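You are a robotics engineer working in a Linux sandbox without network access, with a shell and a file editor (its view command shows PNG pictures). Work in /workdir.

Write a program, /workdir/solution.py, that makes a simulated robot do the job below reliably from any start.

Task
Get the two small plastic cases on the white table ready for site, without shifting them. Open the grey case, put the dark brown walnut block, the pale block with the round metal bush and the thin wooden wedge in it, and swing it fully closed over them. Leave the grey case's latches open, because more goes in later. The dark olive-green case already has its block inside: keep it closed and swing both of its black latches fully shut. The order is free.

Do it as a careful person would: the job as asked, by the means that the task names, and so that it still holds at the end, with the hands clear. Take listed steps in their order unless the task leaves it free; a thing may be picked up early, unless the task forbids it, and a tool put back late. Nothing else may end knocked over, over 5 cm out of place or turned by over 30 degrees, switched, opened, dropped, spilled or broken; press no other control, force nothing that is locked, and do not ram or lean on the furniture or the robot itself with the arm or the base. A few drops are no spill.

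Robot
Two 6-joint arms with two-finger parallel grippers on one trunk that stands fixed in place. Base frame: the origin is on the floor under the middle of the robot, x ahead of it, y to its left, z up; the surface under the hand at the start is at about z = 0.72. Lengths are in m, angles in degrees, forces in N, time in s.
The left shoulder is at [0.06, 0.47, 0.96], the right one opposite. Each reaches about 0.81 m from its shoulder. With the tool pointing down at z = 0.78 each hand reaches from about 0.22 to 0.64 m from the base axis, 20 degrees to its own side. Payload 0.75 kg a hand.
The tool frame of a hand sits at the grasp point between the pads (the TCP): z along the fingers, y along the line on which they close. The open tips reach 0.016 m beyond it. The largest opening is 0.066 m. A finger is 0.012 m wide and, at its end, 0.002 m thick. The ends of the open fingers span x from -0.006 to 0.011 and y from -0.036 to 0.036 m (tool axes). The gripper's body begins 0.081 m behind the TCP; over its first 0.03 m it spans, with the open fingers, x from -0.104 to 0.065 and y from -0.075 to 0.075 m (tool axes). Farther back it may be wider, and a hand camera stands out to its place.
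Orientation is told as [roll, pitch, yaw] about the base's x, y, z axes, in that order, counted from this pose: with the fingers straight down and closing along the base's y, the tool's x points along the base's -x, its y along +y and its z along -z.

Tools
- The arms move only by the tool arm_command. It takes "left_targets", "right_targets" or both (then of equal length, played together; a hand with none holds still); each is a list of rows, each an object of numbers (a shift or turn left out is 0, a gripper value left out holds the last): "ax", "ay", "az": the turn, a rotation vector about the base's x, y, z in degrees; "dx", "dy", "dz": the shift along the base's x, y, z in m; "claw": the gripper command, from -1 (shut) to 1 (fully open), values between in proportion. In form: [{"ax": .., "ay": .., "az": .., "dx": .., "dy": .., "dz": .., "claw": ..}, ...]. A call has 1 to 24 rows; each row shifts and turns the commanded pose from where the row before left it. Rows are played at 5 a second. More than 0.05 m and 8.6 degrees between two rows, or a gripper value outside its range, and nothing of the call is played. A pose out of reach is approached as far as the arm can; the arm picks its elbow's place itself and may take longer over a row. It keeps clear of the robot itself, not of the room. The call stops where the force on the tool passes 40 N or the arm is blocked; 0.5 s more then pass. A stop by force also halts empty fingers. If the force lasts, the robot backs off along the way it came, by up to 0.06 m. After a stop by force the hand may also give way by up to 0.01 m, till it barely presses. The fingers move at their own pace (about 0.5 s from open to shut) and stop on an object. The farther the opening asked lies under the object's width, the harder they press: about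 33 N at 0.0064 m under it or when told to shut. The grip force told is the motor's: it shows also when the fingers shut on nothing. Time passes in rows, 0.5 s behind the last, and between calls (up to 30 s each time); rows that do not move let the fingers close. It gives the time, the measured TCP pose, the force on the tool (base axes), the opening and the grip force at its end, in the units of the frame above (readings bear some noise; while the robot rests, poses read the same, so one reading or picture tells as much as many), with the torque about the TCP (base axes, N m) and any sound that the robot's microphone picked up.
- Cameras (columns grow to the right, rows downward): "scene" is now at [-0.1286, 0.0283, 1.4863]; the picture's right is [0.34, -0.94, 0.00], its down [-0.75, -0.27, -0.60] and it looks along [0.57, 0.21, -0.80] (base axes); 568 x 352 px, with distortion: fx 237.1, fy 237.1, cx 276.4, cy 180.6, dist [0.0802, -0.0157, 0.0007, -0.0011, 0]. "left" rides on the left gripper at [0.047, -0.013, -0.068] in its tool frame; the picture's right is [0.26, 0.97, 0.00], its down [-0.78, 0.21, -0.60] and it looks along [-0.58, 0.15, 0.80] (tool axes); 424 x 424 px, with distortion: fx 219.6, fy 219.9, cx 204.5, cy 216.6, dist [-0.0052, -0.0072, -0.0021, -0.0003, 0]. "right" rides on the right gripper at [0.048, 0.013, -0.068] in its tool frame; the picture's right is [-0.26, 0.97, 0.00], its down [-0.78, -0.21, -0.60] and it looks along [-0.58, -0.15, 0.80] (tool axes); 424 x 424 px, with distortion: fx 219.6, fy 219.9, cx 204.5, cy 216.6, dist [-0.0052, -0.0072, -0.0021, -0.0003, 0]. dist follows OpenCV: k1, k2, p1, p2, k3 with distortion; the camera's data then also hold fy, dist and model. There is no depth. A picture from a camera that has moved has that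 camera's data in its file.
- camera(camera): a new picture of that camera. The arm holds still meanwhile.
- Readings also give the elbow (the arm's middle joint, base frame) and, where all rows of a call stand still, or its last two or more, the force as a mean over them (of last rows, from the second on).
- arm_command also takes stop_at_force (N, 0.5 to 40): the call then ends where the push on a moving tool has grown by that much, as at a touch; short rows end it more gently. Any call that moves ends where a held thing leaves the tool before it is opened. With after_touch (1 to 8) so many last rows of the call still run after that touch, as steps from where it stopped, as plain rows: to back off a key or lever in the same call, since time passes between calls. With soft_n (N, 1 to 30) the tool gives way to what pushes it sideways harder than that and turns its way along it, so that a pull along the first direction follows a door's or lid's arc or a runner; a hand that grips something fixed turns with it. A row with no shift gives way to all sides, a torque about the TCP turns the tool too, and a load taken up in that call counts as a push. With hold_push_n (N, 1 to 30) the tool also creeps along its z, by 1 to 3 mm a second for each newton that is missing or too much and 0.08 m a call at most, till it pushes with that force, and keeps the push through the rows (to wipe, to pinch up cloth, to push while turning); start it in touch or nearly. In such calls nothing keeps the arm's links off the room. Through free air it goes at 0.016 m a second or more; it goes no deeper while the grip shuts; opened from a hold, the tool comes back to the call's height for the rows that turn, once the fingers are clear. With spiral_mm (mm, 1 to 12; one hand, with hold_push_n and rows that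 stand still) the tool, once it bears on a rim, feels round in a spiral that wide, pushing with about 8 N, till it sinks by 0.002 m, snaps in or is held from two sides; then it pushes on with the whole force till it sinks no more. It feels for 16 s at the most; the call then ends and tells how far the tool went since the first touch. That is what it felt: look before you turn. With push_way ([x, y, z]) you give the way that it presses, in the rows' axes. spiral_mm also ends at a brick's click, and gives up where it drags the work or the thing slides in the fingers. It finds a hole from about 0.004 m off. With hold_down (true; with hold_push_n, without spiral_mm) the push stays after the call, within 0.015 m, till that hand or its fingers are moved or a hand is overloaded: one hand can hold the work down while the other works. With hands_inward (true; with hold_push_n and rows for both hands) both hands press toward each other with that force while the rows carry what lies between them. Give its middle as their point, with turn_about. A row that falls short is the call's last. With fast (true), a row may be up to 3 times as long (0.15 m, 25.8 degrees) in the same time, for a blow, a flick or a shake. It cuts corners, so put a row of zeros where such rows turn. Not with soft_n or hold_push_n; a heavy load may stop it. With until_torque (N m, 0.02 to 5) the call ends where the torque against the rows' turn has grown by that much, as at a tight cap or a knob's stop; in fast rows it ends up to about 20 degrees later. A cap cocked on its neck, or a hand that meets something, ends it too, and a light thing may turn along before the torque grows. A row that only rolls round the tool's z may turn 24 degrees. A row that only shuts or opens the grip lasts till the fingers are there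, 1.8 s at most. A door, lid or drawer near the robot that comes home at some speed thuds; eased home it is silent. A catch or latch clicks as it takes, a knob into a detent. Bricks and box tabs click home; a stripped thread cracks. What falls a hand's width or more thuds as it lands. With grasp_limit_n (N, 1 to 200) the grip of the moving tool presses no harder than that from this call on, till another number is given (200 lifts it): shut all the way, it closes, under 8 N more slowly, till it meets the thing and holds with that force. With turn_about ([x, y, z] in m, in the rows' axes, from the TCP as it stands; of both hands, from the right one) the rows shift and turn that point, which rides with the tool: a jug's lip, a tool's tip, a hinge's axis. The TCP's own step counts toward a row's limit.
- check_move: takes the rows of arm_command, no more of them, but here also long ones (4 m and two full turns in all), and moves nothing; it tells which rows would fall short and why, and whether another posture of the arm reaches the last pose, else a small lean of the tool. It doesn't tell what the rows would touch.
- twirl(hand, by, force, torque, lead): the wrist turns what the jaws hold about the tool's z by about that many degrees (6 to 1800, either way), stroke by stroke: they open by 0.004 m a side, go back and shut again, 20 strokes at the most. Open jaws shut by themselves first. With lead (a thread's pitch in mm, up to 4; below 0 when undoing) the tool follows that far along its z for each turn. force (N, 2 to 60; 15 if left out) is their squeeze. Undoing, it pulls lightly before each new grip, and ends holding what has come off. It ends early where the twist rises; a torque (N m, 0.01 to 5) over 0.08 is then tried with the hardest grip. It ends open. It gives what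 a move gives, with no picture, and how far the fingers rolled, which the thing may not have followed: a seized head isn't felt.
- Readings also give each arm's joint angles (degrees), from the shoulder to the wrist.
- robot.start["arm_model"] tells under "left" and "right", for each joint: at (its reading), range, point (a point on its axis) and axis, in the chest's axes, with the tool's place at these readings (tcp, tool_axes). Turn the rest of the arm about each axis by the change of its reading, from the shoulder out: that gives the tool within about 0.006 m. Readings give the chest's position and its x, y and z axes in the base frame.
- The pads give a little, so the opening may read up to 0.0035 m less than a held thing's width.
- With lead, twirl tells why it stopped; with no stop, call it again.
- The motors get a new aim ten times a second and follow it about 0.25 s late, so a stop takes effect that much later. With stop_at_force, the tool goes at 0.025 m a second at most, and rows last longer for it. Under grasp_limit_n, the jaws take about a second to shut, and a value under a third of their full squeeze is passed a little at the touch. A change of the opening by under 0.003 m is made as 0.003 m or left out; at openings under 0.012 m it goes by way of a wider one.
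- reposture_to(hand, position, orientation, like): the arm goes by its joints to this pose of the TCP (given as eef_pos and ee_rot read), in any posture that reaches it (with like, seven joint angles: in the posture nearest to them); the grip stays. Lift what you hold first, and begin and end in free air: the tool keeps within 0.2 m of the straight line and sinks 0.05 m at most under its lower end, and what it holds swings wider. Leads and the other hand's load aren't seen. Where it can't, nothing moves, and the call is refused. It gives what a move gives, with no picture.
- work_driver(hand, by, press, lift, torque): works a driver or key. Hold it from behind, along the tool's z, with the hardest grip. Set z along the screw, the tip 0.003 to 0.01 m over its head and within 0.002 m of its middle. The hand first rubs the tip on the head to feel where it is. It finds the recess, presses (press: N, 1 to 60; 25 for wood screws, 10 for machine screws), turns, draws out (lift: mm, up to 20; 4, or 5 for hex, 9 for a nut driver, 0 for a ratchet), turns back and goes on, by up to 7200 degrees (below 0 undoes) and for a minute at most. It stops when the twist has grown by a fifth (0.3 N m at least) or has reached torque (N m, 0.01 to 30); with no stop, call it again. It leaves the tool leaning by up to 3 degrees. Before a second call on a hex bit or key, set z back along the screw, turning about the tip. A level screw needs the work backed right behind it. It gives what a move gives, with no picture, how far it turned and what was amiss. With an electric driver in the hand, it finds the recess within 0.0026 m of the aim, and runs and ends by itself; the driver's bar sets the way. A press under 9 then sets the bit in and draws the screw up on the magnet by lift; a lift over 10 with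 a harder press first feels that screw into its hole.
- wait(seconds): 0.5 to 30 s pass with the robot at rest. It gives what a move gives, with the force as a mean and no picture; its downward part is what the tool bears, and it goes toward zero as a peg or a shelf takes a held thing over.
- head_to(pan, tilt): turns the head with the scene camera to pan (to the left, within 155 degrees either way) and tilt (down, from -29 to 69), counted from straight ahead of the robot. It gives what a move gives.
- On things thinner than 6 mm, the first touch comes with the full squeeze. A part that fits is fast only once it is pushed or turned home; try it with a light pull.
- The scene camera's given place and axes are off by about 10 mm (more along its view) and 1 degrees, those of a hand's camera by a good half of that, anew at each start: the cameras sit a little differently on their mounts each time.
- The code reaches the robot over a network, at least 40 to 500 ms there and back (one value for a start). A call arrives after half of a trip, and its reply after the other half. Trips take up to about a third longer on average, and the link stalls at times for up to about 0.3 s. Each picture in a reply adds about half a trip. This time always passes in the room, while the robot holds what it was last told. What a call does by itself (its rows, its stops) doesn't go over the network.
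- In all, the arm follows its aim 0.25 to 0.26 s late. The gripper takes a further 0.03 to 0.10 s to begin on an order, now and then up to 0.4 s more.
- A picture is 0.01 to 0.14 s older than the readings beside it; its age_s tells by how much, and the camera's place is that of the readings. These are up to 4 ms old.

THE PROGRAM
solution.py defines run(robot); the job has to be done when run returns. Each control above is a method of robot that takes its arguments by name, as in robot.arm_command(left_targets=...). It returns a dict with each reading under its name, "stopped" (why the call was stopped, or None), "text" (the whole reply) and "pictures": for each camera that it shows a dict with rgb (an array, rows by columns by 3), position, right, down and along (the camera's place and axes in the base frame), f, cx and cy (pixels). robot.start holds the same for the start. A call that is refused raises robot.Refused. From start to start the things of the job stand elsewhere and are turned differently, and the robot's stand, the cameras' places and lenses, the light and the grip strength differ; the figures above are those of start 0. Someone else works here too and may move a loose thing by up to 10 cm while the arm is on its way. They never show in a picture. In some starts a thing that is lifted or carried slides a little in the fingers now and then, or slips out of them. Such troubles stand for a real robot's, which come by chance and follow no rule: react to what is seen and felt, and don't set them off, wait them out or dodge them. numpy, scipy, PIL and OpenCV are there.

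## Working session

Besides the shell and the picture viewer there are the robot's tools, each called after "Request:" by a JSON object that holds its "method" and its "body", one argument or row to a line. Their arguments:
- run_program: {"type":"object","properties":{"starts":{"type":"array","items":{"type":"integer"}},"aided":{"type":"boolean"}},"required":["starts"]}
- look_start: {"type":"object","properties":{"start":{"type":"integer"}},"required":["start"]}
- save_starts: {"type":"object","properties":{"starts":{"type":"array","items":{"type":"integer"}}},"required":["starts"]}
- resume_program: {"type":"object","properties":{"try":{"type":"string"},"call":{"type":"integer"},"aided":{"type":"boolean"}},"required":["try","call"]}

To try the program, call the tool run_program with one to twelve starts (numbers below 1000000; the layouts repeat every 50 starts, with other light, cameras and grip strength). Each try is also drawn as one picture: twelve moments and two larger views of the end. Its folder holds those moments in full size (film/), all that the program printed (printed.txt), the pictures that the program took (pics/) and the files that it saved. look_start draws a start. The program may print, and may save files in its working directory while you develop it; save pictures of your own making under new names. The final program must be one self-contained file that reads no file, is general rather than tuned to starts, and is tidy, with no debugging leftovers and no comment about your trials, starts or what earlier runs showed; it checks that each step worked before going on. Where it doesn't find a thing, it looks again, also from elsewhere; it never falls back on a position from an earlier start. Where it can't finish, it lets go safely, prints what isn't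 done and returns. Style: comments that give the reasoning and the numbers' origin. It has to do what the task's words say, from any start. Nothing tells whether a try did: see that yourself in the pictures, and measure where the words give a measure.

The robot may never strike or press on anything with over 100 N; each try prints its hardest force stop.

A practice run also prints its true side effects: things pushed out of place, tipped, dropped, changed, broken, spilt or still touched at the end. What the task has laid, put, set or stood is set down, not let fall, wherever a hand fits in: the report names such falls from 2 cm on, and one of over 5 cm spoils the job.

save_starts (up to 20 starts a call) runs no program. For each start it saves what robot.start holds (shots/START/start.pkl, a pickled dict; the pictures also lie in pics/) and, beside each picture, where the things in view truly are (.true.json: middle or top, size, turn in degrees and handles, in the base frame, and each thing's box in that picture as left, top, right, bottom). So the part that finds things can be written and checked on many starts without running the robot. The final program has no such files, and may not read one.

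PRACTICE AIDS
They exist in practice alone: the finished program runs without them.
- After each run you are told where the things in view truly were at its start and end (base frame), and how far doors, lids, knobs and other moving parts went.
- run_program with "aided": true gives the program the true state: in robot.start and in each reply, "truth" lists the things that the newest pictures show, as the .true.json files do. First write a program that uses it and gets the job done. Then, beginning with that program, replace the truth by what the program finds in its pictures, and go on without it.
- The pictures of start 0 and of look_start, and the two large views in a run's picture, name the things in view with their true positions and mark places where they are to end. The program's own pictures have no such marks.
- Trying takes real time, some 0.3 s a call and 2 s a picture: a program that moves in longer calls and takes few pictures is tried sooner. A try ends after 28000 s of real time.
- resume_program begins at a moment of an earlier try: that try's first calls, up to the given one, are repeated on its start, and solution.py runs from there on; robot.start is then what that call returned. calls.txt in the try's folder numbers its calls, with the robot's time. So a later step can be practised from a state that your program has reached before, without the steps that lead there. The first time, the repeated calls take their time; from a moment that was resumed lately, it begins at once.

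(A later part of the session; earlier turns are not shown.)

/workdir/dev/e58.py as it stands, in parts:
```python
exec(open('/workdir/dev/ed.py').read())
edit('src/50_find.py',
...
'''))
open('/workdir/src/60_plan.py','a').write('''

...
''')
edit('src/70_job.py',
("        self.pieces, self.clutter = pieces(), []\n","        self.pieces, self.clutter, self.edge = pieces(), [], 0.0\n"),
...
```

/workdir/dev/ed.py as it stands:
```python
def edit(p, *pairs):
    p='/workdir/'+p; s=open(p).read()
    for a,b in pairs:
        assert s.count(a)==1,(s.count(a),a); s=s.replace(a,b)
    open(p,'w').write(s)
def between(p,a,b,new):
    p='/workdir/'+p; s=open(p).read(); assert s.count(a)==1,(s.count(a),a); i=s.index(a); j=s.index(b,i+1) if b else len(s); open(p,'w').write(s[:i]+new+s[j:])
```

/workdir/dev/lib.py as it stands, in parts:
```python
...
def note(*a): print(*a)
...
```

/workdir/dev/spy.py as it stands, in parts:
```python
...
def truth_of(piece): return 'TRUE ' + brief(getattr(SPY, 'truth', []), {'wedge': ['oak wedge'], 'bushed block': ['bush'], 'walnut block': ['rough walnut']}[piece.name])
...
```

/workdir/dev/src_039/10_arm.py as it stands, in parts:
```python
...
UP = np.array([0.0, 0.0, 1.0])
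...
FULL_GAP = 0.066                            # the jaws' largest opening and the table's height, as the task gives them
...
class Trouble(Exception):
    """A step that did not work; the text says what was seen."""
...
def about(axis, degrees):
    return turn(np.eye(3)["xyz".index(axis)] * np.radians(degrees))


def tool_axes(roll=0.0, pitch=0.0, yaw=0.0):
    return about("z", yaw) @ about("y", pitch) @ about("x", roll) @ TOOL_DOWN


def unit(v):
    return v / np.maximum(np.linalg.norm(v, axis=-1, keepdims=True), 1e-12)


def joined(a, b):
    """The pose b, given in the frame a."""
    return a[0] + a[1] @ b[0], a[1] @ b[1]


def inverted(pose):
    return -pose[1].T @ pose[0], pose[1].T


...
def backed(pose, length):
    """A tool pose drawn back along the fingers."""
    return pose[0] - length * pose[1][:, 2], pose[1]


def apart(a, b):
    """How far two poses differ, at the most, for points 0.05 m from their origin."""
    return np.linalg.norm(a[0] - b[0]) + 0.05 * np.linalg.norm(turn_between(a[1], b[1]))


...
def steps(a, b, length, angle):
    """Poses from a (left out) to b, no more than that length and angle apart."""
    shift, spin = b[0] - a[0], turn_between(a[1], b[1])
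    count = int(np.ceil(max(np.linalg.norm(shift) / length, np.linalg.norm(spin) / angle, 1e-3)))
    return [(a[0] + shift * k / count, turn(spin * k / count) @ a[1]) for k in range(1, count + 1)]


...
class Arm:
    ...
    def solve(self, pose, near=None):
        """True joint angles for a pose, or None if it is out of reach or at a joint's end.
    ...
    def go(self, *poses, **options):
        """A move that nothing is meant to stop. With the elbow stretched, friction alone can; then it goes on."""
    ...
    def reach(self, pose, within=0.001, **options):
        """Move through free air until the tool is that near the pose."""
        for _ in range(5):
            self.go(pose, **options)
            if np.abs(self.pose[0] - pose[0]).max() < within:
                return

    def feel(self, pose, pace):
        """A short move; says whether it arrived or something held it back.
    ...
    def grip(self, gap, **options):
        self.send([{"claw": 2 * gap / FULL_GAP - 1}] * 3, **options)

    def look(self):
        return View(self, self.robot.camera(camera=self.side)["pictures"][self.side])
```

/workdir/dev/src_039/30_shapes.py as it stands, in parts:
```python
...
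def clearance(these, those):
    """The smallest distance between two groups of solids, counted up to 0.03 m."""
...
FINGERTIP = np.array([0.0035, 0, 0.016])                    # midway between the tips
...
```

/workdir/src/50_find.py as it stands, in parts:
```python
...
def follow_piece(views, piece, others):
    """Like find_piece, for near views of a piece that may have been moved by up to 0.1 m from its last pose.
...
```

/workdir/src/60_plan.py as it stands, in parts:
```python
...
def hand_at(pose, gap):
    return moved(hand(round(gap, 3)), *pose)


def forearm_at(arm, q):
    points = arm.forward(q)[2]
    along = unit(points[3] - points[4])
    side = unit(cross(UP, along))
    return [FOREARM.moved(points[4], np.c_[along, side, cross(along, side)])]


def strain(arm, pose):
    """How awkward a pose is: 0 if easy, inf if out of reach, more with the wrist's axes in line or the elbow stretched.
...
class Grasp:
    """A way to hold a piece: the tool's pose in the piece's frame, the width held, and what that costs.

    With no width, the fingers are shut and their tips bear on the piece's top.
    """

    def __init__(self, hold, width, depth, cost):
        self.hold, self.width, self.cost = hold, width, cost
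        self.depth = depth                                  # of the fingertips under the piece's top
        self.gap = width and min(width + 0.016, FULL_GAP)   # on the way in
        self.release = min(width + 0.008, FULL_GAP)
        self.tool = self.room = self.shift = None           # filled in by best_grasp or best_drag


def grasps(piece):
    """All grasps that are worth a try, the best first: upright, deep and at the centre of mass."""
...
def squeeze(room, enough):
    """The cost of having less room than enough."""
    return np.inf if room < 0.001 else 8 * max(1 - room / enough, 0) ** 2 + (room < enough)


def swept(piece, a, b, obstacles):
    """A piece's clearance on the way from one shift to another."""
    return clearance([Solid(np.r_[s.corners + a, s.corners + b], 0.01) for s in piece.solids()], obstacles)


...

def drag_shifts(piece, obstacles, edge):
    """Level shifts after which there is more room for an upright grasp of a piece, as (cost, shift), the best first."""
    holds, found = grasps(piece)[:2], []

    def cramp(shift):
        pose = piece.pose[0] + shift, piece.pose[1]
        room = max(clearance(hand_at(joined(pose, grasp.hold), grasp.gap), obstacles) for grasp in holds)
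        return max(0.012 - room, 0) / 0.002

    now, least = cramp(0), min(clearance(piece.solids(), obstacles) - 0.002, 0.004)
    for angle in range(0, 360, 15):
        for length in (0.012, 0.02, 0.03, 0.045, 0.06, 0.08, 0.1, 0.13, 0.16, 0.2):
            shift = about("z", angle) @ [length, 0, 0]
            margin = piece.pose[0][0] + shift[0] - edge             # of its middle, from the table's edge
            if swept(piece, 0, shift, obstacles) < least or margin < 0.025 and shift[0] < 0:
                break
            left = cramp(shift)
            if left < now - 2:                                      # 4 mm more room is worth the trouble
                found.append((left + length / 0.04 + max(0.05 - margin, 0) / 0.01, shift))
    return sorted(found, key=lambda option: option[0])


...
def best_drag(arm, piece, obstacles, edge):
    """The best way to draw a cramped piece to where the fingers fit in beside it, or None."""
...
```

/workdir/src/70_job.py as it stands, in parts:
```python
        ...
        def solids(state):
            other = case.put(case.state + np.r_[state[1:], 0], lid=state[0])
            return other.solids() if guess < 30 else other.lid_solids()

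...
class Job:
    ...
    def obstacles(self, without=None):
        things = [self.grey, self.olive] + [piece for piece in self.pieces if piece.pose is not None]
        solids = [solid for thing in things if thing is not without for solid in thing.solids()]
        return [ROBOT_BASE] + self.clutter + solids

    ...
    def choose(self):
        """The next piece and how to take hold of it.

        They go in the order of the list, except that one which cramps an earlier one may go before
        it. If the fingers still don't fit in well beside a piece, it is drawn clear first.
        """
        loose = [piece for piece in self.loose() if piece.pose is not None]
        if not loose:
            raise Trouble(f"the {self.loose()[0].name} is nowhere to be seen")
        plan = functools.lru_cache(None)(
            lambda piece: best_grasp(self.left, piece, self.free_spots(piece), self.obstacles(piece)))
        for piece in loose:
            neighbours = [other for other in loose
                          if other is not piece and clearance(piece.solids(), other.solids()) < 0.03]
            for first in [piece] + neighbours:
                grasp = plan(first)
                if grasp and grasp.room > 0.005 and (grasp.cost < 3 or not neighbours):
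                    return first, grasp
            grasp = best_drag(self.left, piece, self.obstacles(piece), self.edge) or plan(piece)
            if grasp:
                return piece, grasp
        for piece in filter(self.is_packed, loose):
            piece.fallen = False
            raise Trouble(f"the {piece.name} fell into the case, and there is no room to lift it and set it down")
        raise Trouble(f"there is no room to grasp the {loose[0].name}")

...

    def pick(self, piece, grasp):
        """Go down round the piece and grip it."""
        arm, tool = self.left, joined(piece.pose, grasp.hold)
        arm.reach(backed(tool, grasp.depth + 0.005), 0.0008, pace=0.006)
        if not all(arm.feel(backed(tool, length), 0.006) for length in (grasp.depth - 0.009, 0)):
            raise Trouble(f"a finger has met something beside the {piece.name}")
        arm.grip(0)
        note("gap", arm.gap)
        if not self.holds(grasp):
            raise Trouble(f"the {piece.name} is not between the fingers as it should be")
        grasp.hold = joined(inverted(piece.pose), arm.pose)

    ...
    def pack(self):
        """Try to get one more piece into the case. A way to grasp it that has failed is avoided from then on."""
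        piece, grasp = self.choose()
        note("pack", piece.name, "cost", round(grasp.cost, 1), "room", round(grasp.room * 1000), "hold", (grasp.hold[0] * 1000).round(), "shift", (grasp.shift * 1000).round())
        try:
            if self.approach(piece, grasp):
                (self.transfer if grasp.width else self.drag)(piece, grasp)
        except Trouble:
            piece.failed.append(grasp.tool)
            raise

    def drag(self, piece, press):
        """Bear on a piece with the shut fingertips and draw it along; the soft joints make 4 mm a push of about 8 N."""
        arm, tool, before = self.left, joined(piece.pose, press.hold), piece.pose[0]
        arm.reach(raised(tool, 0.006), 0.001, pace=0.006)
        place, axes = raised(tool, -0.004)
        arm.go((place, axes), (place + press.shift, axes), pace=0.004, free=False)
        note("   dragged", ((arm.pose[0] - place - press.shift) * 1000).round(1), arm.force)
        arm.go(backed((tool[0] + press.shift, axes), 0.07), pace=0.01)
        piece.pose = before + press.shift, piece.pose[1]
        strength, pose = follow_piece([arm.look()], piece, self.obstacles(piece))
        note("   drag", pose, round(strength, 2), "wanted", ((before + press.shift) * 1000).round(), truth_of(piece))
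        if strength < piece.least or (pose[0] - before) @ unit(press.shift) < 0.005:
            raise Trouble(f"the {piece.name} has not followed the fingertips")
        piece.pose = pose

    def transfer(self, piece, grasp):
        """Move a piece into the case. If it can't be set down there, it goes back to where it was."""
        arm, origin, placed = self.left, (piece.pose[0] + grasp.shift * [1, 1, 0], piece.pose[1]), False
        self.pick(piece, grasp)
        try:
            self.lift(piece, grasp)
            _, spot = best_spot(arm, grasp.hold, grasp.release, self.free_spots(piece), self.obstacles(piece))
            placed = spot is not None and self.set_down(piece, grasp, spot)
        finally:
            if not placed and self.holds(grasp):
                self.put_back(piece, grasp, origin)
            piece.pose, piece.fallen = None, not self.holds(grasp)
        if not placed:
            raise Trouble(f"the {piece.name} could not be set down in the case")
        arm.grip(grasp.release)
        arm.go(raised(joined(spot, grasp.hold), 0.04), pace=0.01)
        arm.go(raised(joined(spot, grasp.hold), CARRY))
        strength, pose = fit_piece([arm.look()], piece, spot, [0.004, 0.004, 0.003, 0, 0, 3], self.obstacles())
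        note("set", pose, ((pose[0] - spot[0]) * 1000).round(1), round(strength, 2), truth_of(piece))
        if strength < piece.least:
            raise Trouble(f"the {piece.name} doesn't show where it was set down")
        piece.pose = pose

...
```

```bash
cd /workdir && cat src/50_find.py; cat dev/spy.py dev/x3.py dev/t49.py dev/lib.py dev/drop.py dev/build.py
```

```text
# ---------------------------------------------------------------- fitting shapes to pictures

def visible_edges(view, solids, others):
    """Which of the solids' edge points show in a view, and which of these lie on an outline."""
    points, ways = np.vstack([s.points for s in solids]), np.vstack([s.ways for s in solids])
    facing = np.einsum("nkj,nj->nk", ways[:, 1:], view.place - points) > 0
    outline = facing[:, 0] != facing[:, 1]
    crease = facing.all(1) & ((ways[:, 1] * ways[:, 2]).sum(1) < 0.5)
    shown = (outline | crease) & view.sees(points)
    for solid in solids + others:
        shown[shown] = ~solid.hides(points[shown], view.place)
    return shown, outline


def all_points(solids):
    return np.vstack([solid.points for solid in solids])


def edge_probes(view, solids, others):
    """For the edge points that show: index, pixel, the way out across the edge, weight, and whether on an outline."""
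    shown, outline = visible_edges(view, solids, others)
    index = np.flatnonzero(shown)
    points, ways = all_points(solids)[index], np.vstack([s.ways for s in solids])[index]
    pixels = view.project(points)
    along = view.project(points + 0.005 * ways[:, 0]) - pixels
    across = unit(along)[:, ::-1] * [1, -1]
    outward = view.project(points + 0.001 * (ways[:, 1] + ways[:, 2])) - pixels
    across[(across * outward).sum(1) < 0] *= -1
    # An edge that is far off or seen end-on tells less, and a crease is fainter than an outline.
    weight = np.minimum(np.linalg.norm(along, axis=1) / 5, 1) * np.where(outline[index], 1, 0.5)
    return index, pixels, across, weight, outline[index]


def edge_profiles(view, probes, reach, colour):
    """How much like an edge the picture is at each half pixel on a line across each edge point (0 to 1)."""
    _, pixels, across, _, outline = probes
    line = pixels[:, None] + across[:, None] * np.arange(-reach - 1, reach + 1.1, 0.5)[:, None]
    along = 1.5 * across[:, None, ::-1] * [1, -1]
    # Taking the mean along the edge first weakens grain, and edges that run another way.
    values = sum(sample(view.image, line + k * along) for k in (-1, 0, 1)) / 3
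    step = np.linalg.norm(values[:, 4:] - values[:, :-4], axis=-1)
    peak = np.maximum(step - gaussian_filter1d(step, 5, axis=1, mode="nearest"), 0)
    profiles = peak / (peak + 0.04)
    if colour:                          # it has to lie inside the edge, and to end at an outline
        inner, outer = (sample(view.tint(colour), line[:, 2:-2] + k * across[:, None]) for k in (-2.5, 2.5))
        profiles *= inner * (1 - 0.6 * outer * outline[:, None])
    return profiles


def fit(views, shape, guess, spread, others=(), colour=None):
    """The state near the guess at which the edges of shape(state) lie best on the pictures' edges.

    spread tells for each number of the state how far off it may be. Returns the state and the
    mean edge strength along the shape there, which is low when the thing isn't there.
    """
    state, spread, chance = np.array(guess, float), np.array(spread, float), np.random.default_rng(0)
    for scale in (1, 0.3):
        solids = shape(state)
        nudged = [all_points(shape(state + step)) for step in np.diag(0.05 * spread)]
        probes = [edge_probes(view, solids, list(others)) for view in views]
        weights = np.concatenate([probe[3] for probe in probes])
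        if weights.sum() < 5:
            return state, 0.0
        # To first order a change of the state slides each point along its line across the edge.
        slopes = np.vstack([np.transpose([((view.project(p[index]) - pixels) * across).sum(1) / 0.05 for p in nudged])
                            for view, (index, pixels, across, *_) in zip(views, probes)])
        swing = np.linalg.norm(slopes, axis=1)
        reach = int(np.clip(2.5 * scale * np.percentile(swing, 80), 5, 50))
        profiles = np.vstack([edge_profiles(view, probe, reach, colour) for view, probe in zip(views, probes)])
        rows = np.arange(len(profiles))
        # Cross-entropy search: draw changes, keep the best, and narrow the draw and the blur together.
        change, cloud = np.zeros(len(state)), np.eye(len(state)) * scale ** 2
        for _ in range(7):
            blur = np.sqrt(np.median(((slopes @ cloud) * slopes).sum(1)))
            table = gaussian_filter1d(profiles, 0.5 + 0.4 * blur, axis=1, mode="constant")
            trials = chance.multivariate_normal(change, cloud, 400)
            cells = np.rint(2 * (trials @ slopes.T + reach)).astype(int).clip(0, 4 * reach)
            doubt = (((state - guess) / spread + trials) ** 2).sum(1)
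            best = trials[np.argsort(-(table[rows, cells] @ weights) * (1 - 0.01 * doubt))[:16]]
            change, cloud = best.mean(0), 0.15 * cloud + np.atleast_2d(np.cov(best.T))
        state = state + change * spread
    cells = np.rint(2 * (slopes @ change + reach)).astype(int).clip(2, 4 * reach - 2)
    strength = np.max([profiles[rows, cells + k] for k in range(-2, 3)], axis=0)
    return state, strength @ weights / (weights.sum() + 8) / views[0].arm.clarity      # a few points alone prove little


def top_view(views, xs, ys, z, picture=lambda view: view.image):
    """The mean of the views, laid on a grid at the height z: what lies at that height is sharp in it."""
    grid = np.stack([*np.meshgrid(xs, ys, indexing="ij"), np.full((len(xs), len(ys)), z)], -1)
    total, weights = 0, 1e-3
    for view in views:
        steep = -unit(grid - view.place)[..., 2]
        weight = (view.sees(grid) * np.maximum(steep - 0.3, 0))[..., None]
        total = total + weight * sample(picture(view), view.project(grid)).reshape(*grid.shape[:2], -1)
        weights = weights + weight
    return (total / weights).astype(np.float32), weights[..., 0]


def case_guesses(views, case, count=5):
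    """Likely states of a shut case, from the outline of its lid anywhere within the arms' reach."""
    cell, z = 0.004, TABLE + case.depth
    xs, ys = np.arange(0.25, 0.95, cell), np.arange(-0.55, 0.65, cell)
    top, _ = top_view(views, xs, ys, z + 0.025)
    top = cv2.GaussianBlur(top, (0, 0), 1)
    slope = np.stack(np.gradient(top, axis=(0, 1)))
    # The straight parts of the lid's top edge, about its middle, which lies 0.1435 m before the hinge.
    sides = [((x, y), 0) for x in (-0.133, 0.133) for y in np.arange(-0.08, 0.081, 0.004)]
    sides += [((x, y), 1) for y in (-0.102, 0.102) for x in np.arange(-0.112, 0.113, 0.004)]
    yaws, scores = np.arange(-45, 46, 3), []
    for yaw in yaws:
        axes, score = about("z", yaw)[:2, :2], 0
        for way in (0, 1):
            step = np.linalg.norm(np.tensordot(axes[:, way], slope, 1), axis=-1).astype(np.float32)
            outline = np.zeros((91, 91), np.float32)
            for point in (p for p, w in sides if w == way):
                outline[tuple(np.rint(45 + axes @ point / cell).astype(int))] = 1
            score = score + cv2.filter2D(step / (step + 0.02), -1, outline, borderType=cv2.BORDER_CONSTANT)
        scores.append(score)
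    scores, guesses = np.array(scores), []
    for _ in range(count):
        k, i, j = np.unravel_index(scores.argmax(), scores.shape)
        guesses.append(np.r_[np.array([xs[i], ys[j], z]) + about("z", yaws[k]) @ [0.1435, 0, 0], yaws[k]])
        scores[:, max(i - 4, 0):i + 5, max(j - 4, 0):j + 5] = 0
    return guesses


def strongest(fits):
    return max(fits, key=lambda found: found[0], default=(0.0, None))


def fit_piece(views, piece, pose, spread, others):
    """Fit a piece's pose; spread holds how far it may be off along x, y, z (m) and about them (degrees)."""
    def posed(state):
        return pose[0] + state[:3], turn(np.radians(state[3:])) @ pose[1]

    state, strength = fit(views, lambda state: piece.solids(posed(state)), np.zeros(6),
                          np.maximum(spread, 1e-6), others, piece.colour)
    pose = posed(state)
    solids = piece.solids(pose)
    if (clearance(solids[:1], others) < -0.008 or any(solid.distance(pose[0]) < 0 for solid in others)
            or all_corners(solids)[:, 2].min() < TABLE - 0.008):
        strength = 0.0                  # it would lie within another thing, whose edges it has borrowed, or the table
    return strength, pose


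def piece_guesses(views, piece, rests, rise, count):
    """Likely poses of a piece that rests in one of these ways so high over the table, from patches of its colour."""
    cell = 0.004
    xs, ys = np.arange(0.18, 0.78, cell), np.arange(-0.3, 0.7, cell)
    spots = np.stack(np.meshgrid(*[np.arange(-24, 25) * cell] * 2, indexing="ij"), -1)
    guesses = []
    for rest in rests:
        half = np.abs(rest @ piece.size) / 2
        z = TABLE + rise + half[2]
        top, _ = top_view(views, xs, ys, z, lambda view: view.tint(piece.colour))
        yaws, scores = np.arange(0, 180, 10), []
        for yaw in yaws:
            outside = (np.abs(spots @ about("z", yaw)[:2, :2]) - half[:2]).max(-1)
            inner, border = outside < 0, (outside > 0.004) & (outside < 0.024)
            scores.append(cv2.filter2D(top, -1, (inner / inner.sum() - border / border.sum()).astype(np.float32)))
        scores = np.array(scores)
        for _ in range(count):
            k, i, j = np.unravel_index(scores.argmax(), scores.shape)
            if scores[k, i, j] > 0.2:
                place = np.array([xs[i], ys[j], z])
                guesses += [(place, about("z", yaws[k]) @ rest @ twin) for twin in piece.twins(rest)]
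            scores[:, max(i - 8, 0):i + 9, max(j - 8, 0):j + 9] = 0
    return guesses


def find_piece(views, piece, others, within=None):
    """The edge strength and the pose of a piece that lies level; if need be, only so near its last pose."""
    rise = 0.003                        # midway between the table and the case's floor
    return strongest(fit_piece(views, piece, guess, [0.008, 0.008, 0.003, 0, 0, 8], others)
                     for guess in piece_guesses(views, piece, [np.eye(3), about("x", 90)], rise, 3)
                     if within is None or np.linalg.norm(guess[0] - piece.pose[0]) < within)


def find_tumbled(views, piece, others):
    """Like find_piece, for one that may also stand on end, lean on something or lie on top of it."""
    rests, fits = [np.eye(3), about("x", 90)], []
    if piece.name == "bushed block":
        rests += [about("y", 90), about("x", 180)]
    for place, axes in piece_guesses(views, piece, rests, 0.01, 2) + piece_guesses(views, piece, rests, 0.04, 2):
        leans = [np.zeros(3)] + [angle * way for way in axes.T if abs(way[2]) < 0.5 for angle in np.radians([-25, 25])]
        for lean in leans:
            fits.append(fit_piece(views[::2], piece, (place, turn(lean) @ axes), [0.01] * 3 + [10] * 3, others))
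    fits = [fit_piece(views, piece, pose, [0.004] * 3 + [4] * 3, others)
            for _, pose in sorted(fits, key=lambda found: -found[0])[:6]]
    # The freedom to lean makes any fit a little stronger, so a level one wins a near tie.
    return strongest([find_piece(views, piece, others)] + [(strength - 0.03, pose) for strength, pose in fits])


def follow_piece(views, piece, others):
    """Like find_piece, for near views of a piece that may have been moved by up to 0.1 m from its last pose.

    Its long edges fit as well when it has been pushed lengthwise, so those places are tried too.
    """
    place, axes = piece.pose
    fits = [fit_piece(views, piece, (place + shift * axes[:, 0], axes), [0.005, 0.005, 0.002, 0, 0, 3], others)
            for shift in np.arange(-6, 7) * 0.016]
    fits.append(find_piece(views, piece, others, 0.12))
    # In a near tie it is more likely to be where it was.
    strength, pose = max(fits, key=lambda found: found[0] + 0.04 * (found[0] and apart(found[1], piece.pose) < 0.012))
    return fit_piece(views, piece, pose, [0.002, 0.002, 0.002, 0, 0, 1.5], others) if strength else (0.0, None)


def table_edge(views, case):
    """The x at which the table begins before a case: the sharpest step from the floor's grey to its white."""
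    xs = np.arange(0.19, case.at([-0.35, 0, 0])[0], 0.002)
    light = np.median(top_view(views, xs, case.state[1] + np.arange(-0.3, 0.1, 0.005), TABLE)[0].mean(2), 1)
    return xs[2 + np.argmax(light[4:] - light[:-4])]


def tall_things(views, cases):
    """Solids over the wide black patches on the table, such as the tool tote, up to 0.34 m high."""
    cell = 0.005
    xs, ys = np.arange(0.24, 0.8, cell), np.arange(-0.5, 0.85, cell)
    black = top_view(views, xs, ys, TABLE, lambda view: view.tint("black"))[0][..., 0] > 0.9
    grid = np.stack([*np.meshgrid(xs, ys, indexing="ij"), np.full(black.shape, TABLE + 0.04)], -1)
    for case in cases:
        black &= case.body[0].moved(*case.frame).distance(grid) > 0.06
    count, labels = cv2.connectedComponents(cv2.morphologyEx(black.astype(np.uint8), cv2.MORPH_OPEN, np.ones((11, 11))))
    solids = []
    for label in range(1, count):
        outline = cv2.approxPolyDP(cv2.convexHull(np.argwhere(labels == label).astype(np.int32)), 1, True)[:, 0]
        solids.append(Solid([[xs[i], ys[j], z] for i, j in outline for z in (TABLE, TABLE + 0.34)], 0.01))
    return solids


import pickle, time
np.set_printoptions(suppress=True, linewidth=200)
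T0 = time.process_time()
Arm.force = property(lambda self: np.array(self.reply[self.side + "_wrist_force"]))
def fmt(x):
    if isinstance(x, tuple) and len(x) == 2 and getattr(x[1], 'shape', 0) == (3, 3):
        return f"{(x[0]*1000).round(1)} yaw {np.degrees(np.arctan2(x[1][1,0],x[1][0,0])):.1f} tilt {np.degrees(np.arccos(np.clip(x[1][2,2],-1,1))):.1f}"
    return str(x)
def note(*a): print(f"[{SPY.clock:.0f} c{SPY.calls}]", *map(fmt, a), file=open('notes.txt', 'a'))
def brief(T, names):
    T = T['things'] if isinstance(T, dict) else T
    return ' | '.join(f"{t['name'][:5]+t['name'][-4:]} " + (f"{t['now']}" if 'now' in t else f"{(np.array(t['centre'])*1000).round().astype(int)} {t.get('yaw')} {t.get('tilt')}") for t in T if any(n in t['name'] for n in names) and 'inside' not in t['name'])
WATCH = ['pull jig']
def note_truth(arm, target, cam='scene'):
    p, R = arm.pose
    s = f"err {((p-target[0])*1000).round(1)} {np.degrees(turn_between(target[1],R)).round(1)} F {arm.force} gap {arm.gap}"
    if 'truth' in SPY.start: s += ' ' + brief(SPY.camera(camera=cam)['truth'], WATCH)
    note('   ', s)
def truth_of(piece): return 'TRUE ' + brief(getattr(SPY, 'truth', []), {'wedge': ['oak wedge'], 'bushed block': ['bush'], 'walnut block': ['rough walnut']}[piece.name])
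class Spy:
    truth = []
    def __init__(s, robot): s.robot, s.start, s.Refused, s.calls, s.clock, s.log = robot, robot.start, robot.Refused, 0, 0, []
    def __getattr__(s, name):
        def call(**kw):
            o = getattr(s.robot, name)(**kw); s.calls += 1; s.clock = o.get('clock', s.clock)
            if 'truth' in o and name == 'camera': s.truth = o['truth']
            if o.get('stopped'): note('STOPPED', o['stopped'][:150])
            extra = {k: v for k, v in o.items() if k not in s.start and k not in ('heard', 'truth', 'stopped', 'pictures', 'stops so far') and 'joints allow' not in k and 'mean force' not in k}
            odd = [l for l in o['text'].split('\n') if l.split(':')[0] not in o and l]
            if (extra or odd) and name != 'camera': note('EXTRA', extra, odd)
            if o.get('heard'): note('HEARD', o['heard'])
            return o
        return call
VIEWS = []
_init = View.__init__
def _keep(self, arm, picture):
    _init(self, arm, picture); VIEWS.append((SPY.calls, arm.side, picture, self.q, self.gap))
View.__init__ = _keep
MOVES = []
_move = Arm.move
def _logged(self, *poses, **kw):
    q0, sag = self.q.copy(), self.sag.copy(); r = _move(self, *poses, **kw)
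    MOVES.append(dict(call=SPY.calls, side=self.side, q0=q0, q1=self.q.copy(), cmd=self.inverse(*self.command, self.q)[0], want=self.inverse(*poses[-1], self.q + self.offsets)[0] - self.offsets, sag=sag, n=len(poses), err=self.pose[0] - poses[-1][0], F=self.force, T=self.reply[self.side + '_wrist_torque'], gap=self.gap, kw=kw, r=r))
    return r
Arm.move = _logged
def state_of(job):
    return dict(arms={a.side: {k: getattr(a, k) for k in ('offsets', 'mount', 'white', 'clarity', 'sag', 'lead', 'slack', 'command', 'nominal_mount', 'at', 'points', 'axes', 'tcp', 'tool', 'limits')} for a in (job.left, job.right)},
                cases=[(c.state, c.lid, c.latches) for c in (job.grey, job.olive)], pieces=[p.pose for p in job.pieces], clutter=[c.corners for c in job.clutter])
STATES = {}
def mark(job): STATES[SPY.calls] = copy.deepcopy(state_of(job)); note('mark', brief(getattr(SPY, 'truth', []), ['jig case']).replace('lid','l').replace('case','c'))
def restore(robot, folder, call):
    start, states, _ = pickle.load(open(f'/workdir/runs/{folder}/log.pkl', 'rb')); S = states[call]
    start = pickle.load(open(f'/workdir/shots/{int(folder.split("start")[1])}/start.pkl', 'rb'))
    now = robot.start; robot.start = start; job = Job(robot); robot.start = now
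    for a in (job.left, job.right):
        a.clarity = 1.0; a.__dict__.update(S['arms'][a.side])
        if a.side + '_eef_pos' in now: a.take(now)
        else: a.take(robot.wait(seconds=0.5))
    for c, v in zip((job.grey, job.olive), S['cases']): c.state, c.lid, c.latches = v
    for p, v in zip(job.pieces, S['pieces']): p.pose = v
    job.clutter = [Solid(c, 0.01) for c in S['clutter']]; robot.calls = call; job.edge = job.grey.state[0] - 0.429
    return job
job_run = run
def main(robot): job_run(robot)
def run(robot):
    global SPY
    SPY = Spy(robot)
    try: main(SPY)
    except Exception:
        import traceback; note(traceback.format_exc(limit=-4)); print(traceback.format_exc()[-150:])
    pickle.dump((robot.start, STATES, VIEWS), open('log.pkl', 'wb')); pickle.dump(MOVES, open('moves.pkl', 'wb')); print('cpu', round(time.process_time() - T0))
def main(robot):
    job = restore(robot, '040_start44', 91)
    job.persist(job.left, lambda: job.pack if job.pieces[0] in job.loose() else None, 4)
from lib import *
for run,call in (('040_start44',91),('040_start41',88),('040_start40',91),('038_start35',92),('038_start38',91)):
    if not os.path.exists(f'/workdir/shots/{run.split("start")[1]}'): pass
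    job,V=load_run(run,call)
    views=[v for k,v in V.items() if not isinstance(k,int) or k<36]
    print(run,'edge',(table_edge(views,job.grey)-job.grey.state[0]).round(4))
    t=time.time(); p,g=job.choose(); print('  ',p.name,g.width,round(g.cost,2),round(g.room*1000,1),(g.shift*1000).round(),round(time.time()-t,1),'s', (g.tool[1][:,2]).round(2))
    for p in job.pieces:
        t=time.time(); g=best_drag(job.left,p,job.obstacles(p),job.edge); print('     drag',p.name,g and (round(g.cost,2),round(g.room*1000,1),(g.shift*1000).round()),round(time.time()-t,1))
import glob,pickle,json,sys,time,os
sys.path.insert(0,'/workdir/dev')
for f in sorted(glob.glob('/workdir/src/*.py')): exec(compile(open(f).read(),f,'exec'))
from ov import grid
np.set_printoptions(suppress=True,linewidth=180)
class Fake:
    def __init__(s,start): s.start=start
def load6(s,run='006'):
    start,log=pickle.load(open(f'/workdir/runs/{run}_start{s}/log.pkl','rb'))
    r=Fake(start);arms={h:Arm(r,h) for h in('left','right')}
    V=[View(arms[h],start['pictures'][h]) for h in arms]
    for h,o,p in log:
        if h=='scene': continue
        arms[h].take(o);V.append(View(arms[h],p))
    return start,list(arms.values()),V
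def truth(s):
    T={}
    for c in ['scene','left','right']:
        for t in json.load(open(f'/workdir/shots/{s}/pics/000_{c}.true.json'))['things']:
            n=t['name']
            if 'latch' in n: n=('olive ' if t['pivot'][2]>0.78 else 'grey ')+n
            T[n]=t
    return T
S6=[0,2,3,6,7,8,11,22]
def start_of(s): return pickle.load(open(f'/workdir/shots/{s}/start.pkl','rb'))
def arms_of(s,f='/workdir/dev/mounts2.pkl'):
    M=pickle.load(open(f,'rb'));r=Fake(start_of(s));A={}
    for h in('left','right'):
        a=Arm(r,h);a.mount=M[s,h][0];a.offsets=M[s,h][3];A[h]=a
    return A
def load_pic(A,f,gap=0.066):
    j=json.load(open(f+'.json')); j['rgb']=cv2.imread(f+'.png')[...,::-1]
    a=A[f.split('_')[-1]]; place,axes=camera_pose(j); tool=axes@a.nominal_mount[1].T; p=place-tool@a.nominal_mount[0]
    q=np.radians(a.robot.start[a.side+'_joint angles'])[a.JOINTS]; p0,R0=a.forward(q)[:2]; sp=turn_between(R0,tool)
    for k in np.linspace(0,1,9)[1:]: q,ok=a.inverse(p0+(p-p0)*k,turn(sp*k)@R0,q)
    a.q=q;a.gap=gap; return View(a,j)
def wire(v,segs,S=3,crop=None,gamma=0.5,col=(0,0,255)):
    im=cv2.resize(v.rgb[...,::-1],None,fx=S,fy=S,interpolation=cv2.INTER_CUBIC); im=(255*(im/255.)**gamma).astype(np.uint8)
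    for a,b in segs:
        px=(v.project(np.linspace(a,b,6))+.5)*S-.5
        cv2.polylines(im,[(px*16).round().astype(np.int32)],False,col,1,cv2.LINE_AA,4)
    if crop: im=im[crop[1]*S:crop[3]*S,crop[0]*S:crop[2]*S]
    return im
def box_segs(lo,hi,o=0):
    C=np.array([[(lo,hi)[i][0],(lo,hi)[j][1],(lo,hi)[k][2]] for i in(0,1) for j in(0,1) for k in(0,1)])+o
    return [(C[a],C[b]) for a in range(8) for b in range(a) if bin(a^b).count('1')==1]
def tri(obs):
    N=np.zeros((3,3));r=np.zeros(3)
    for v,px in obs:
        w=unit(v.local_rays([px])[0]@v.axes.T);P=np.eye(3)-np.outer(w,w);N+=P;r+=P@v.place
    X=np.linalg.solve(N,r);return X,[np.linalg.norm(v.project(X)-px).round(1) for v,px in obs]
def dots(v,solids,others=[],S=3,gamma=0.5,im=None,col=(0,0,255)):
    if im is None:
        im=cv2.resize(v.rgb[...,::-1],None,fx=S,fy=S,interpolation=cv2.INTER_CUBIC); im=(255*(im/255.)**gamma).astype(np.uint8)
    sh,ol=visible_edges(v,solids,others); P=np.vstack([s.points for s in solids])
    for p,o in zip((v.project(P[sh])+.5)*S-.5,ol[sh]): cv2.circle(im,tuple((p*16).round().astype(int).tolist()),18,col if o else (0,255,0),-1,cv2.LINE_AA,4)
    return im
def crop_to(im,v,P,S,size):
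    c=((v.project(P).mean(0))*S).astype(int); x=np.clip(c[0]-size[0]//2,0,im.shape[1]-size[0]); y=np.clip(c[1]-size[1]//2,0,im.shape[0]-size[1]); return im[y:y+size[1],x:x+size[0]]
def true_case(s,grey=True):
    T=truth(s); c=Case('grey',74) if grey else Case('olive',113); pre='grey ' if grey else 'olive '
    h=np.array(T['pull jig case lid' if grey else 'hinge jig case lid']['pivot']); l=np.array(T[pre+'left latch']['pivot']); r=np.array(T[pre+'right latch']['pivot']); m=(l+r)/2
    yaw=np.degrees(np.arctan2(h[1]-m[1],h[0]-m[0])); c.state=np.r_[h,yaw]; return c
def cal6(s):
    start,arms,V=load6(s); M=pickle.load(open('/workdir/dev/mounts2.pkl','rb'))
    for a in arms: a.mount=M[s,a.side][0]; a.offsets=M[s,a.side][3]
    for v in V: v.locate()
    for a in arms: a.white=table_white([v for v in V if v.arm is a])
    return start,arms,V
TN=['oak wedge','bushed block','rough walnut block']
def true_pieces(s):
    T=truth(s); P=pieces()
    for p,n in zip(P,TN): p.pose=(np.array(T[n]['centre']),about('z',T[n]['yaw']))
    return P
def load_run(folder,call=None):
    start,states,raw=pickle.load(open(f'/workdir/runs/{folder}/log.pkl','rb'))
    if not states or call is not None and not isinstance(call,int): states=pickle.load(open(f'/workdir/runs/{call}/log.pkl','rb'))[1]; call=None
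    S=states[call or max(states)]; job=Job(Fake(start_of(int(folder.split('start')[1])) if 'left' not in start.get('pictures',{}) or 'arm_model' not in start else start))
    for a in (job.left,job.right): a.clarity=1.0; a.__dict__.update(S['arms'][a.side])
    for c,v in zip((job.grey,job.olive),S['cases']): c.state,c.lid,c.latches=v
    for p,v in zip(job.pieces,S['pieces']): p.pose=v
    job.clutter=[Solid(c,0.01) for c in S['clutter']]; V={}; job.edge=job.grey.state[0]-0.429
    for n,side,pic,q,gap in raw:
        a=getattr(job,side); a.q=q; a.gap=gap; V[n if n else side]=View(a,pic)
    return job,V
def note(*a): print(*a)
def sheet(ims,cols,f='/workdir/dev/m1.png'):
    h=max(i.shape[0] for i in ims); w=max(i.shape[1] for i in ims); ims=[np.pad(i,((0,h-i.shape[0]),(0,w-i.shape[1]),(0,0))) for i in ims]; ims+=[ims[0]*0]*(-len(ims)%cols)
    cv2.imwrite(f,np.vstack([np.hstack(ims[k:k+cols]) for k in range(0,len(ims),cols)]))
def install_drops(job, seed, count, where=None):
    """Dev only: let pieces go at random points of the carry."""
    rng, S = np.random.default_rng(seed), dict(left=count, phase=None, n=0)
    pick, move = Job.pick, Arm.move
    def picked(self, piece, grasp):
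        pick(self, piece, grasp); S['n'] = 0; S['piece'] = piece
        S['phase'] = (rng.uniform(*where) if where else rng.uniform(0.8, 2)) if S['left'] and (not piece.fallen or rng.random() < 0.3) else None
    def moved_(self, *poses, **kw):
        ph = S['phase']
        if ph is not None:
            d = poses[-1][0] - self.pose[0]
            if ph < 1 and d[2] > 0.05: poses = [(self.pose[0] + d * (0.5 + 0.5 * ph), poses[-1][1])]
            elif ph >= 1 and np.hypot(*d[:2]) > 0.04: poses = poses[:max(1, int(round(len(poses) * (ph - 1))))]
            else: return move(self, *poses, **kw)
            S['phase'] = None; S['left'] -= 1
            move(self, *poses, **kw); self.grip(min(self.gap + 0.012, FULL_GAP)); self.grip(0)
            SPY.camera(camera='scene'); note('DROP', S['piece'].name, round(ph, 2), self.pose[0].round(3), truth_of(S['piece']))
            return 'the held thing left the tool'
        return move(self, *poses, **kw)
    Job.pick, Arm.move = picked, moved_
def main(robot):
    job = Job(robot); job.survey(); seed = int(robot.start['left_eef_pos'][0] * 1e4)
    install_drops(job, seed, 3)
    job.persist(job.left, lambda: job.grey_step() if job.loose() else None, 7); print(job.undone())
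import glob,sys
parts=[open(f).read() for f in sorted(glob.glob('/workdir/src/*.py'))]
parts+=[open(f).read() for f in sys.argv[1:]]
open('/workdir/solution.py','w').write(''.join(parts))
```

```bash
cd /workdir && ls runs | tail -30; ls runs/040_start44 runs/040_start44/pics | head -40; cat runs/040_start44/notes.txt | cut -c1-220 | tail -40
```

```text
036_start26
036_start27
036_start28
036_start29
036_start30
037_start23
038_start31
038_start32
038_start33
038_start34
038_start35
038_start36
038_start37
038_start38
038_start39
039_start40
039_start41
039_start42
039_start43
039_start44
039_start45
039_start46
039_start47
039_start48
039_start49
040_start40
040_start41
040_start44
042_start44
043_start44
runs/040_start44:
calls.txt
film
film.png
log.pkl
moves.pkl
notes.txt
pics
printed.txt
solution.py

runs/040_start44/pics:
000_left.json
000_left.png
000_right.json
000_right.png
000_scene.json
000_scene.png
003_left.json
003_left.png
006_left.json
006_left.png
008_left.json
008_left.png
011_left.json
011_left.png
013_left.json
013_left.png
016_left.json
016_left.png
018_left.json
018_left.png
021_left.json
021_left.png
023_left.json
023_left.png
026_right.json
026_right.png
028_right.json
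028_right.png
[349 c174]    feel [-0.5  1.4  0.6] [-19.2   8.5   3.5]
[354 c178] set [622.8 231.1 743.9] yaw 0.7 tilt 0.0 [-2.2  2.7 -0.1] 0.56 TRUE roughlock [625 227 746] 1.0 0
[354 c178] mark pull c [568 203 757] -89.0 0 | pull  l 82.3 | hinge l -0.0 | hingec [579 -90 776] -90.0 0
[354 c178] TROUBLE there is no room to grasp the wedge
[356 c179] mark pull c [568 203 757] -89.0 0 | pull  l 82.3 | hinge l -0.0 | hingec [579 -90 776] -90.0 0
[398 c198] lid [85.9 -0.  -0.3  0.3] 0.72
[398 c198] grey case [0.7308 0.2093 0.7915 1.0868] 0.51
[398 c198] wedge [361.1 121.5 728.2] yaw -92.7 tilt 0.0 0.55 TRUE oak wedge [362 119 729] -92.0 0
[398 c198] mark hinge l -0.0 | pull c [568 203 757] -89.0 0
[398 c198] TROUBLE there is no room to grasp the wedge
[404 c199] mark hinge l -0.0 | pull c [568 203 757] -89.0 0
[439 c217] lid [83.8  0.   0.6  0.3] 0.74
[439 c217] grey case [0.7305 0.2095 0.7917 1.1558] 0.53
[439 c217] wedge [361.  121.1 727.6] yaw -92.4 tilt 0.0 0.54 TRUE oak wedge [362 119 729] -92.0 0
[439 c217] mark pull c [568 203 757] -89.0 0 | hinge l -0.0
[439 c217] TROUBLE there is no room to grasp the wedge
[445 c218] mark pull c [568 203 757] -89.0 0 | hinge l -0.0
[479 c236] lid [84.3  0.  -0.2  0.4] 0.72
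[479 c236] grey case [0.7308 0.2102 0.7915 1.2684] 0.49
[479 c236] wedge [361.1 121.6 727.9] yaw -92.5 tilt 0.0 0.56 TRUE oak wedge [362 119 729] -92.0 0
[479 c236] mark hinge l -0.0 | pull c [568 203 757] -89.0 0
[479 c236] TROUBLE there is no room to grasp the wedge
[486 c237] mark hinge l -0.0 | pull c [568 203 757] -89.0 0
[520 c255] lid [83.7 -0.  -0.2  0.5] 0.71
[520 c255] grey case [0.7306 0.2098 0.7919 1.2275] 0.51
[520 c255] wedge [361.1 121.5 727.7] yaw -92.6 tilt 0.0 0.54 TRUE oak wedge [362 119 729] -92.0 0
[520 c255] mark hinge l -0.0 | pull c [568 203 757] -89.0 0
[520 c255] TROUBLE there is no room to grasp the wedge
[526 c256] mark hinge l -0.0 | pull c [568 203 757] -89.0 0
[561 c274] lid [82.3 -0.   0.2 -0. ] 0.75
[561 c274] grey case [0.73   0.2096 0.7917 1.2229] 0.53
[561 c274] wedge [361.  121.5 728.1] yaw -92.5 tilt 0.0 0.54 TRUE oak wedge [362 119 729] -92.0 0
[561 c274] mark hinge l -0.0 | pull c [568 203 757] -89.0 0
[561 c274] TROUBLE there is no room to grasp the wedge
[568 c275] mark hinge l -0.0 | pull c [568 203 757] -89.0 0
[601 c293] lid [84.7 -0.  -0.3  0.3] 0.71
[601 c293] grey case [0.731  0.2098 0.7913 1.2247] 0.49
[601 c293] wedge [361.  121.4 728.3] yaw -92.5 tilt 0.0 0.56 TRUE oak wedge [362 119 729] -92.0 0
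[601 c293] mark hinge l -0.0 | pull c [568 203 757] -89.0 0
[601 c293] TROUBLE there is no room to grasp the wedge
```

View /workdir/start0/pics/000_scene.png

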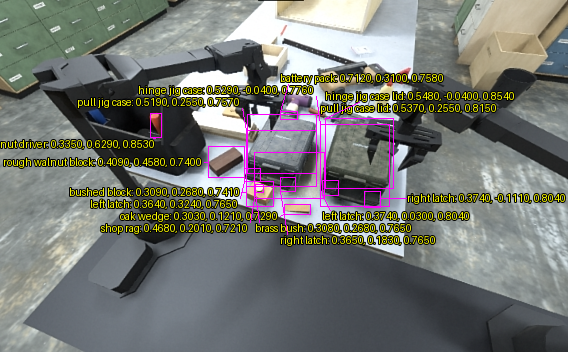

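```bash
cd /workdir && cat dev/ed.py && cat > dev/e60.py <<'EOF'
exec(open('/workdir/dev/ed.py').read())
s=open('/workdir/src/60_plan.py').read()
s=s[:s.index('def drag_shifts(')]+'''def push_point(piece, way):
    """Where the fingertips go for a level push through a piece's centre of mass, which doesn't turn it.

    None if the face that they meet there is so oblique (over 33 degrees) that they would slide off.
    """
    body, middle = piece.solids()[0], piece.pose[0] + piece.middle * piece.pose[1][:, 0]
    middle[2] = max(body.bounds[1, 2] - 0.017, body.bounds[0, 2] + 0.005)
    planes = body.planes[body.planes[:, :3] @ way < -0.01]
    lengths = (planes[:, :3] @ middle + planes[:, 3]) / (planes[:, :3] @ way)
    if planes[lengths.argmin(), :3] @ way > -0.84:
        return None
    return middle - lengths.min() * way - 0.002 * UP


def push_shifts(piece, obstacles, edge):
    """Shifts after which there is more room for an upright grasp of a piece, as (cost, shift), the best first.

    They are short, because a piece that is pushed at one point strays from the line more and more.
    """
    holds, found = grasps(piece)[:2], []

    def cramp(shift):
        pose = piece.pose[0] + shift, piece.pose[1]
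        room = max(clearance(hand_at(joined(pose, grasp.hold), grasp.gap), obstacles) for grasp in holds)
        return max(0.012 - room, 0) / 0.002

    now, least = cramp(0), min(clearance(piece.solids(), obstacles) - 0.002, 0.004)
    for way in (about("z", angle)[:, 0] for angle in range(0, 360, 5)):
        options = []
        for length in (0.012, 0.02, 0.03, 0.045, 0.06, 0.08, 0.1) if push_point(piece, way) is not None else ():
            margin = piece.pose[0][0] + length * way[0] - edge      # of its middle, from the table's edge
            if swept(piece, 0, length * way, obstacles) < least or margin < 0.025 and way[0] < 0:
                break
            left = cramp(length * way)
            if left < now - 1.5:                                    # 3 mm more room is worth the trouble
                options.append((left + length / 0.04 + max(0.05 - margin, 0) / 0.01, min(length, 0.045) * way))
        found += sorted(options, key=lambda option: option[0])[:1]
    return sorted(found, key=lambda option: option[0])


def best_push(arm, piece, obstacles, edge):
    """The best way to push a cramped piece towards where the fingers fit in beside it, or None."""
    best, own, leans = (np.inf, None), piece.solids(), (0, -12, 12, -24, 24)
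    stances = sorted(((roll ** 2 + pitch ** 2) / 25 ** 2 + abs(yaw) / 180, roll, pitch, yaw)
                     for roll, pitch, yaw in itertools.product(leans, leans, range(-135, 181, 45)))
    for first, shift in push_shifts(piece, obstacles, edge):
        way, point = unit(shift), push_point(piece, unit(shift))
        for more, roll, pitch, yaw in stances:
            if first + more >= best[0]:
                break
            axes = about("y", pitch) @ about("x", roll) @ tool_axes(yaw=yaw)
            tool = point - 0.004 * way - axes @ FINGERTIP, axes
            if axes[:, 2] @ way < -0.25:        # leaning over the piece, the fingers would only press it down
                continue
            for _ in range(3):                  # they taper, so their tips begin farther off, for 3 mm between
                tool = tool[0] - (0.003 - clearance(hand_at(tool, 0), own)) * way, axes
            cost = first + more + 3 * sum(apart(tool, failed) < 0.015 for failed in piece.failed)
            if cost + squeeze(clearance(hand_at(tool, 0), obstacles), 0.006) >= best[0]:
                continue
            poses = [tool] + steps(tool, (tool[0] + shift + 0.003 * way, axes), 0.02, 1)
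            poses += [backed(pose, length) for pose in (poses[0], poses[-1]) for length in (0.02, 0.045, 0.07)]
            cost += 2 * max(strain(arm, pose) for pose in poses)
            if cost < best[0]:
                room = min(clearance(hand_at(pose, 0) + forearm_at(arm, arm.solve(pose)), obstacles) for pose in poses)
                if cost + squeeze(room, 0.006) < best[0]:
                    push = Grasp(joined(inverted(piece.pose), tool), 0, own[0].bounds[1, 2] - point[2], cost)
                    push.tool, push.room, push.shift = tool, room, shift
                    best = cost + squeeze(room, 0.006), push
    return best[1]
'''
s=s.replace("With no width, the fingers are shut and their tips bear on the piece's top.","With no width, the fingers are shut and stand beside the piece, to push it.").replace("best_grasp or best_drag","best_grasp or best_push")
open('/workdir/src/60_plan.py','w').write(s)
edit('src/70_job.py',('best_drag(','best_push('),('self.drag)','self.push)'),('it is drawn clear first','it is pushed clear first'))
between('src/70_job.py','    def drag(self','    def transfer(','''    def push(self, piece, push):
        """Go down beside a piece with the shut fingers and push it along."""
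        arm, way = self.left, unit(push.shift)
        tool = self.go_down(piece, push)
        for pose in steps(tool, (tool[0] + push.shift + 0.003 * way, tool[1]), 0.012, 1):
            if not arm.feel(pose, 0.004):
                break
        arm.go((arm.pose[0] - 0.002 * way, tool[1]), backed((arm.pose[0] - 0.002 * way, tool[1]), 0.07), pace=0.01)
        arm.grip(FULL_GAP)
        before, piece.pose = piece.pose[0], (piece.pose[0] + push.shift, piece.pose[1])
        strength, pose = follow_piece([arm.look()], piece, self.obstacles(piece))
        note("   push", pose, round(strength, 2), "wanted", ((before + push.shift) * 1000).round(), truth_of(piece))
        if strength < piece.least or (pose[0] - before) @ way < 0.004:
            raise Trouble(f"the {piece.name} has not gone where it was pushed")
        piece.pose = pose

''')
between('src/70_job.py','    def pick(self','        arm.grip(0)\n        note("gap"','''    def go_down(self, piece, grasp):
        """Take the fingers down beside a piece, feeling for what may be in their way. Returns the tool's pose."""
        arm, tool = self.left, joined(piece.pose, grasp.hold)
        arm.reach(backed(tool, grasp.depth + 0.005), 0.0008, pace=0.006)
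        if not all(arm.feel(backed(tool, length), 0.006) for length in (grasp.depth - 0.009, 0)):
            raise Trouble(f"a finger has met something beside the {piece.name}")
        return tool

    def pick(self, piece, grasp):
        """Go down round the piece and grip it."""
        arm = self.left
        self.go_down(piece, grasp)
''')
EOF
python3 dev/e60.py && grep -n "def go_down" -A24 src/70_job.py | head -40; sed -i 's/best_drag/best_push/; s/drag/push/' dev/t49.py; cd dev && python3 t49.py
```

```text
def edit(p, *pairs):
    p='/workdir/'+p; s=open(p).read()
    for a,b in pairs:
        assert s.count(a)==1,(s.count(a),a); s=s.replace(a,b)
    open(p,'w').write(s)
def between(p,a,b,new):
    p='/workdir/'+p; s=open(p).read(); assert s.count(a)==1,(s.count(a),a); i=s.index(a); j=s.index(b,i+1) if b else len(s); open(p,'w').write(s[:i]+new+s[j:])
367:    def go_down(self, piece, grasp):
368-        """Take the fingers down beside a piece, feeling for what may be in their way. Returns the tool's pose."""
369-        arm, tool = self.left, joined(piece.pose, grasp.hold)
370-        arm.reach(backed(tool, grasp.depth + 0.005), 0.0008, pace=0.006)
371-        if not all(arm.feel(backed(tool, length), 0.006) for length in (grasp.depth - 0.009, 0)):
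372-            raise Trouble(f"a finger has met something beside the {piece.name}")
373-        return tool
374-
375-    def pick(self, piece, grasp):
376-        """Go down round the piece and grip it."""
377-        arm = self.left
378-        self.go_down(piece, grasp)
379-        arm.grip(0)
380-        note("gap", arm.gap)
381-        if not self.holds(grasp):
382-            raise Trouble(f"the {piece.name} is not between the fingers as it should be")
383-        grasp.hold = joined(inverted(piece.pose), arm.pose)
384-
385-    def lift(self, piece, grasp):
386-        """Take the held piece out from under what overhangs it, and up."""
387-        arm, tool = self.left, self.left.pose
388-        if grasp.shift[:2].any():
389-            arm.go(raised(tool, grasp.shift[2]), (tool[0] + grasp.shift, tool[1]), pace=0.005)
390-        arm.go((tool[0] + grasp.shift + (CARRY - grasp.shift[2]) * UP, tool[1]), pace=0.015)
391-        self.refit_hold(piece, grasp)
040_start44 edge -0.4294
   wedge 0 1.73 7.1 [ -4. -45.   0.] 1.0 s [ 0.21  0.   -0.98]
     push wedge (1.73, np.float64(7.1), array([ -4., -45.,   0.])) 0.7
     push bushed block (np.float64(1.44), np.float64(6.4), array([ -5., -30.,   0.])) 1.4
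     push walnut block None 0.8
040_start41 edge -0.4312
   wedge 0 7.66 7.0 [30. -3.  0.] 5.7 s [ 0.  0. -1.]
     push wedge (np.float64(7.66), np.float64(7.0), array([30., -3.,  0.])) 4.7
     push bushed block (np.float64(3.14), np.float64(13.1), array([-8., 44.,  0.])) 1.4
     push walnut block None 0.8
040_start40 edge -0.4303
   wedge 0.03 0.11 19.8 [0. 0. 4.] 1.9 s [-0.    0.17 -0.98]
     push wedge None 0.5
     push bushed block (np.float64(0.78), np.float64(11.0), array([ 3., 30.,  0.])) 1.4
     push walnut block None 0.8
038_start35 edge -0.4344
   wedge 0.03 0.11 9.7 [0. 0. 4.] 0.4 s [ 0.01 -0.17 -0.98]
     push wedge None 0.5
     push bushed block (np.float64(1.58), np.float64(12.7), array([ -4., -45.,   0.])) 1.5
     push walnut block (0.3, np.float64(6.6), array([ 6., 10.,  0.])) 0.7
038_start38 edge -0.433
   wedge 0.03 0.09 8.2 [0. 0. 4.] 0.3 s [-0.  0. -1.]
     push wedge None 0.6
     push bushed block (np.float64(2.82), np.float64(6.3), array([-15., -13.,   0.])) 1.9
     push walnut block None 0.6
```

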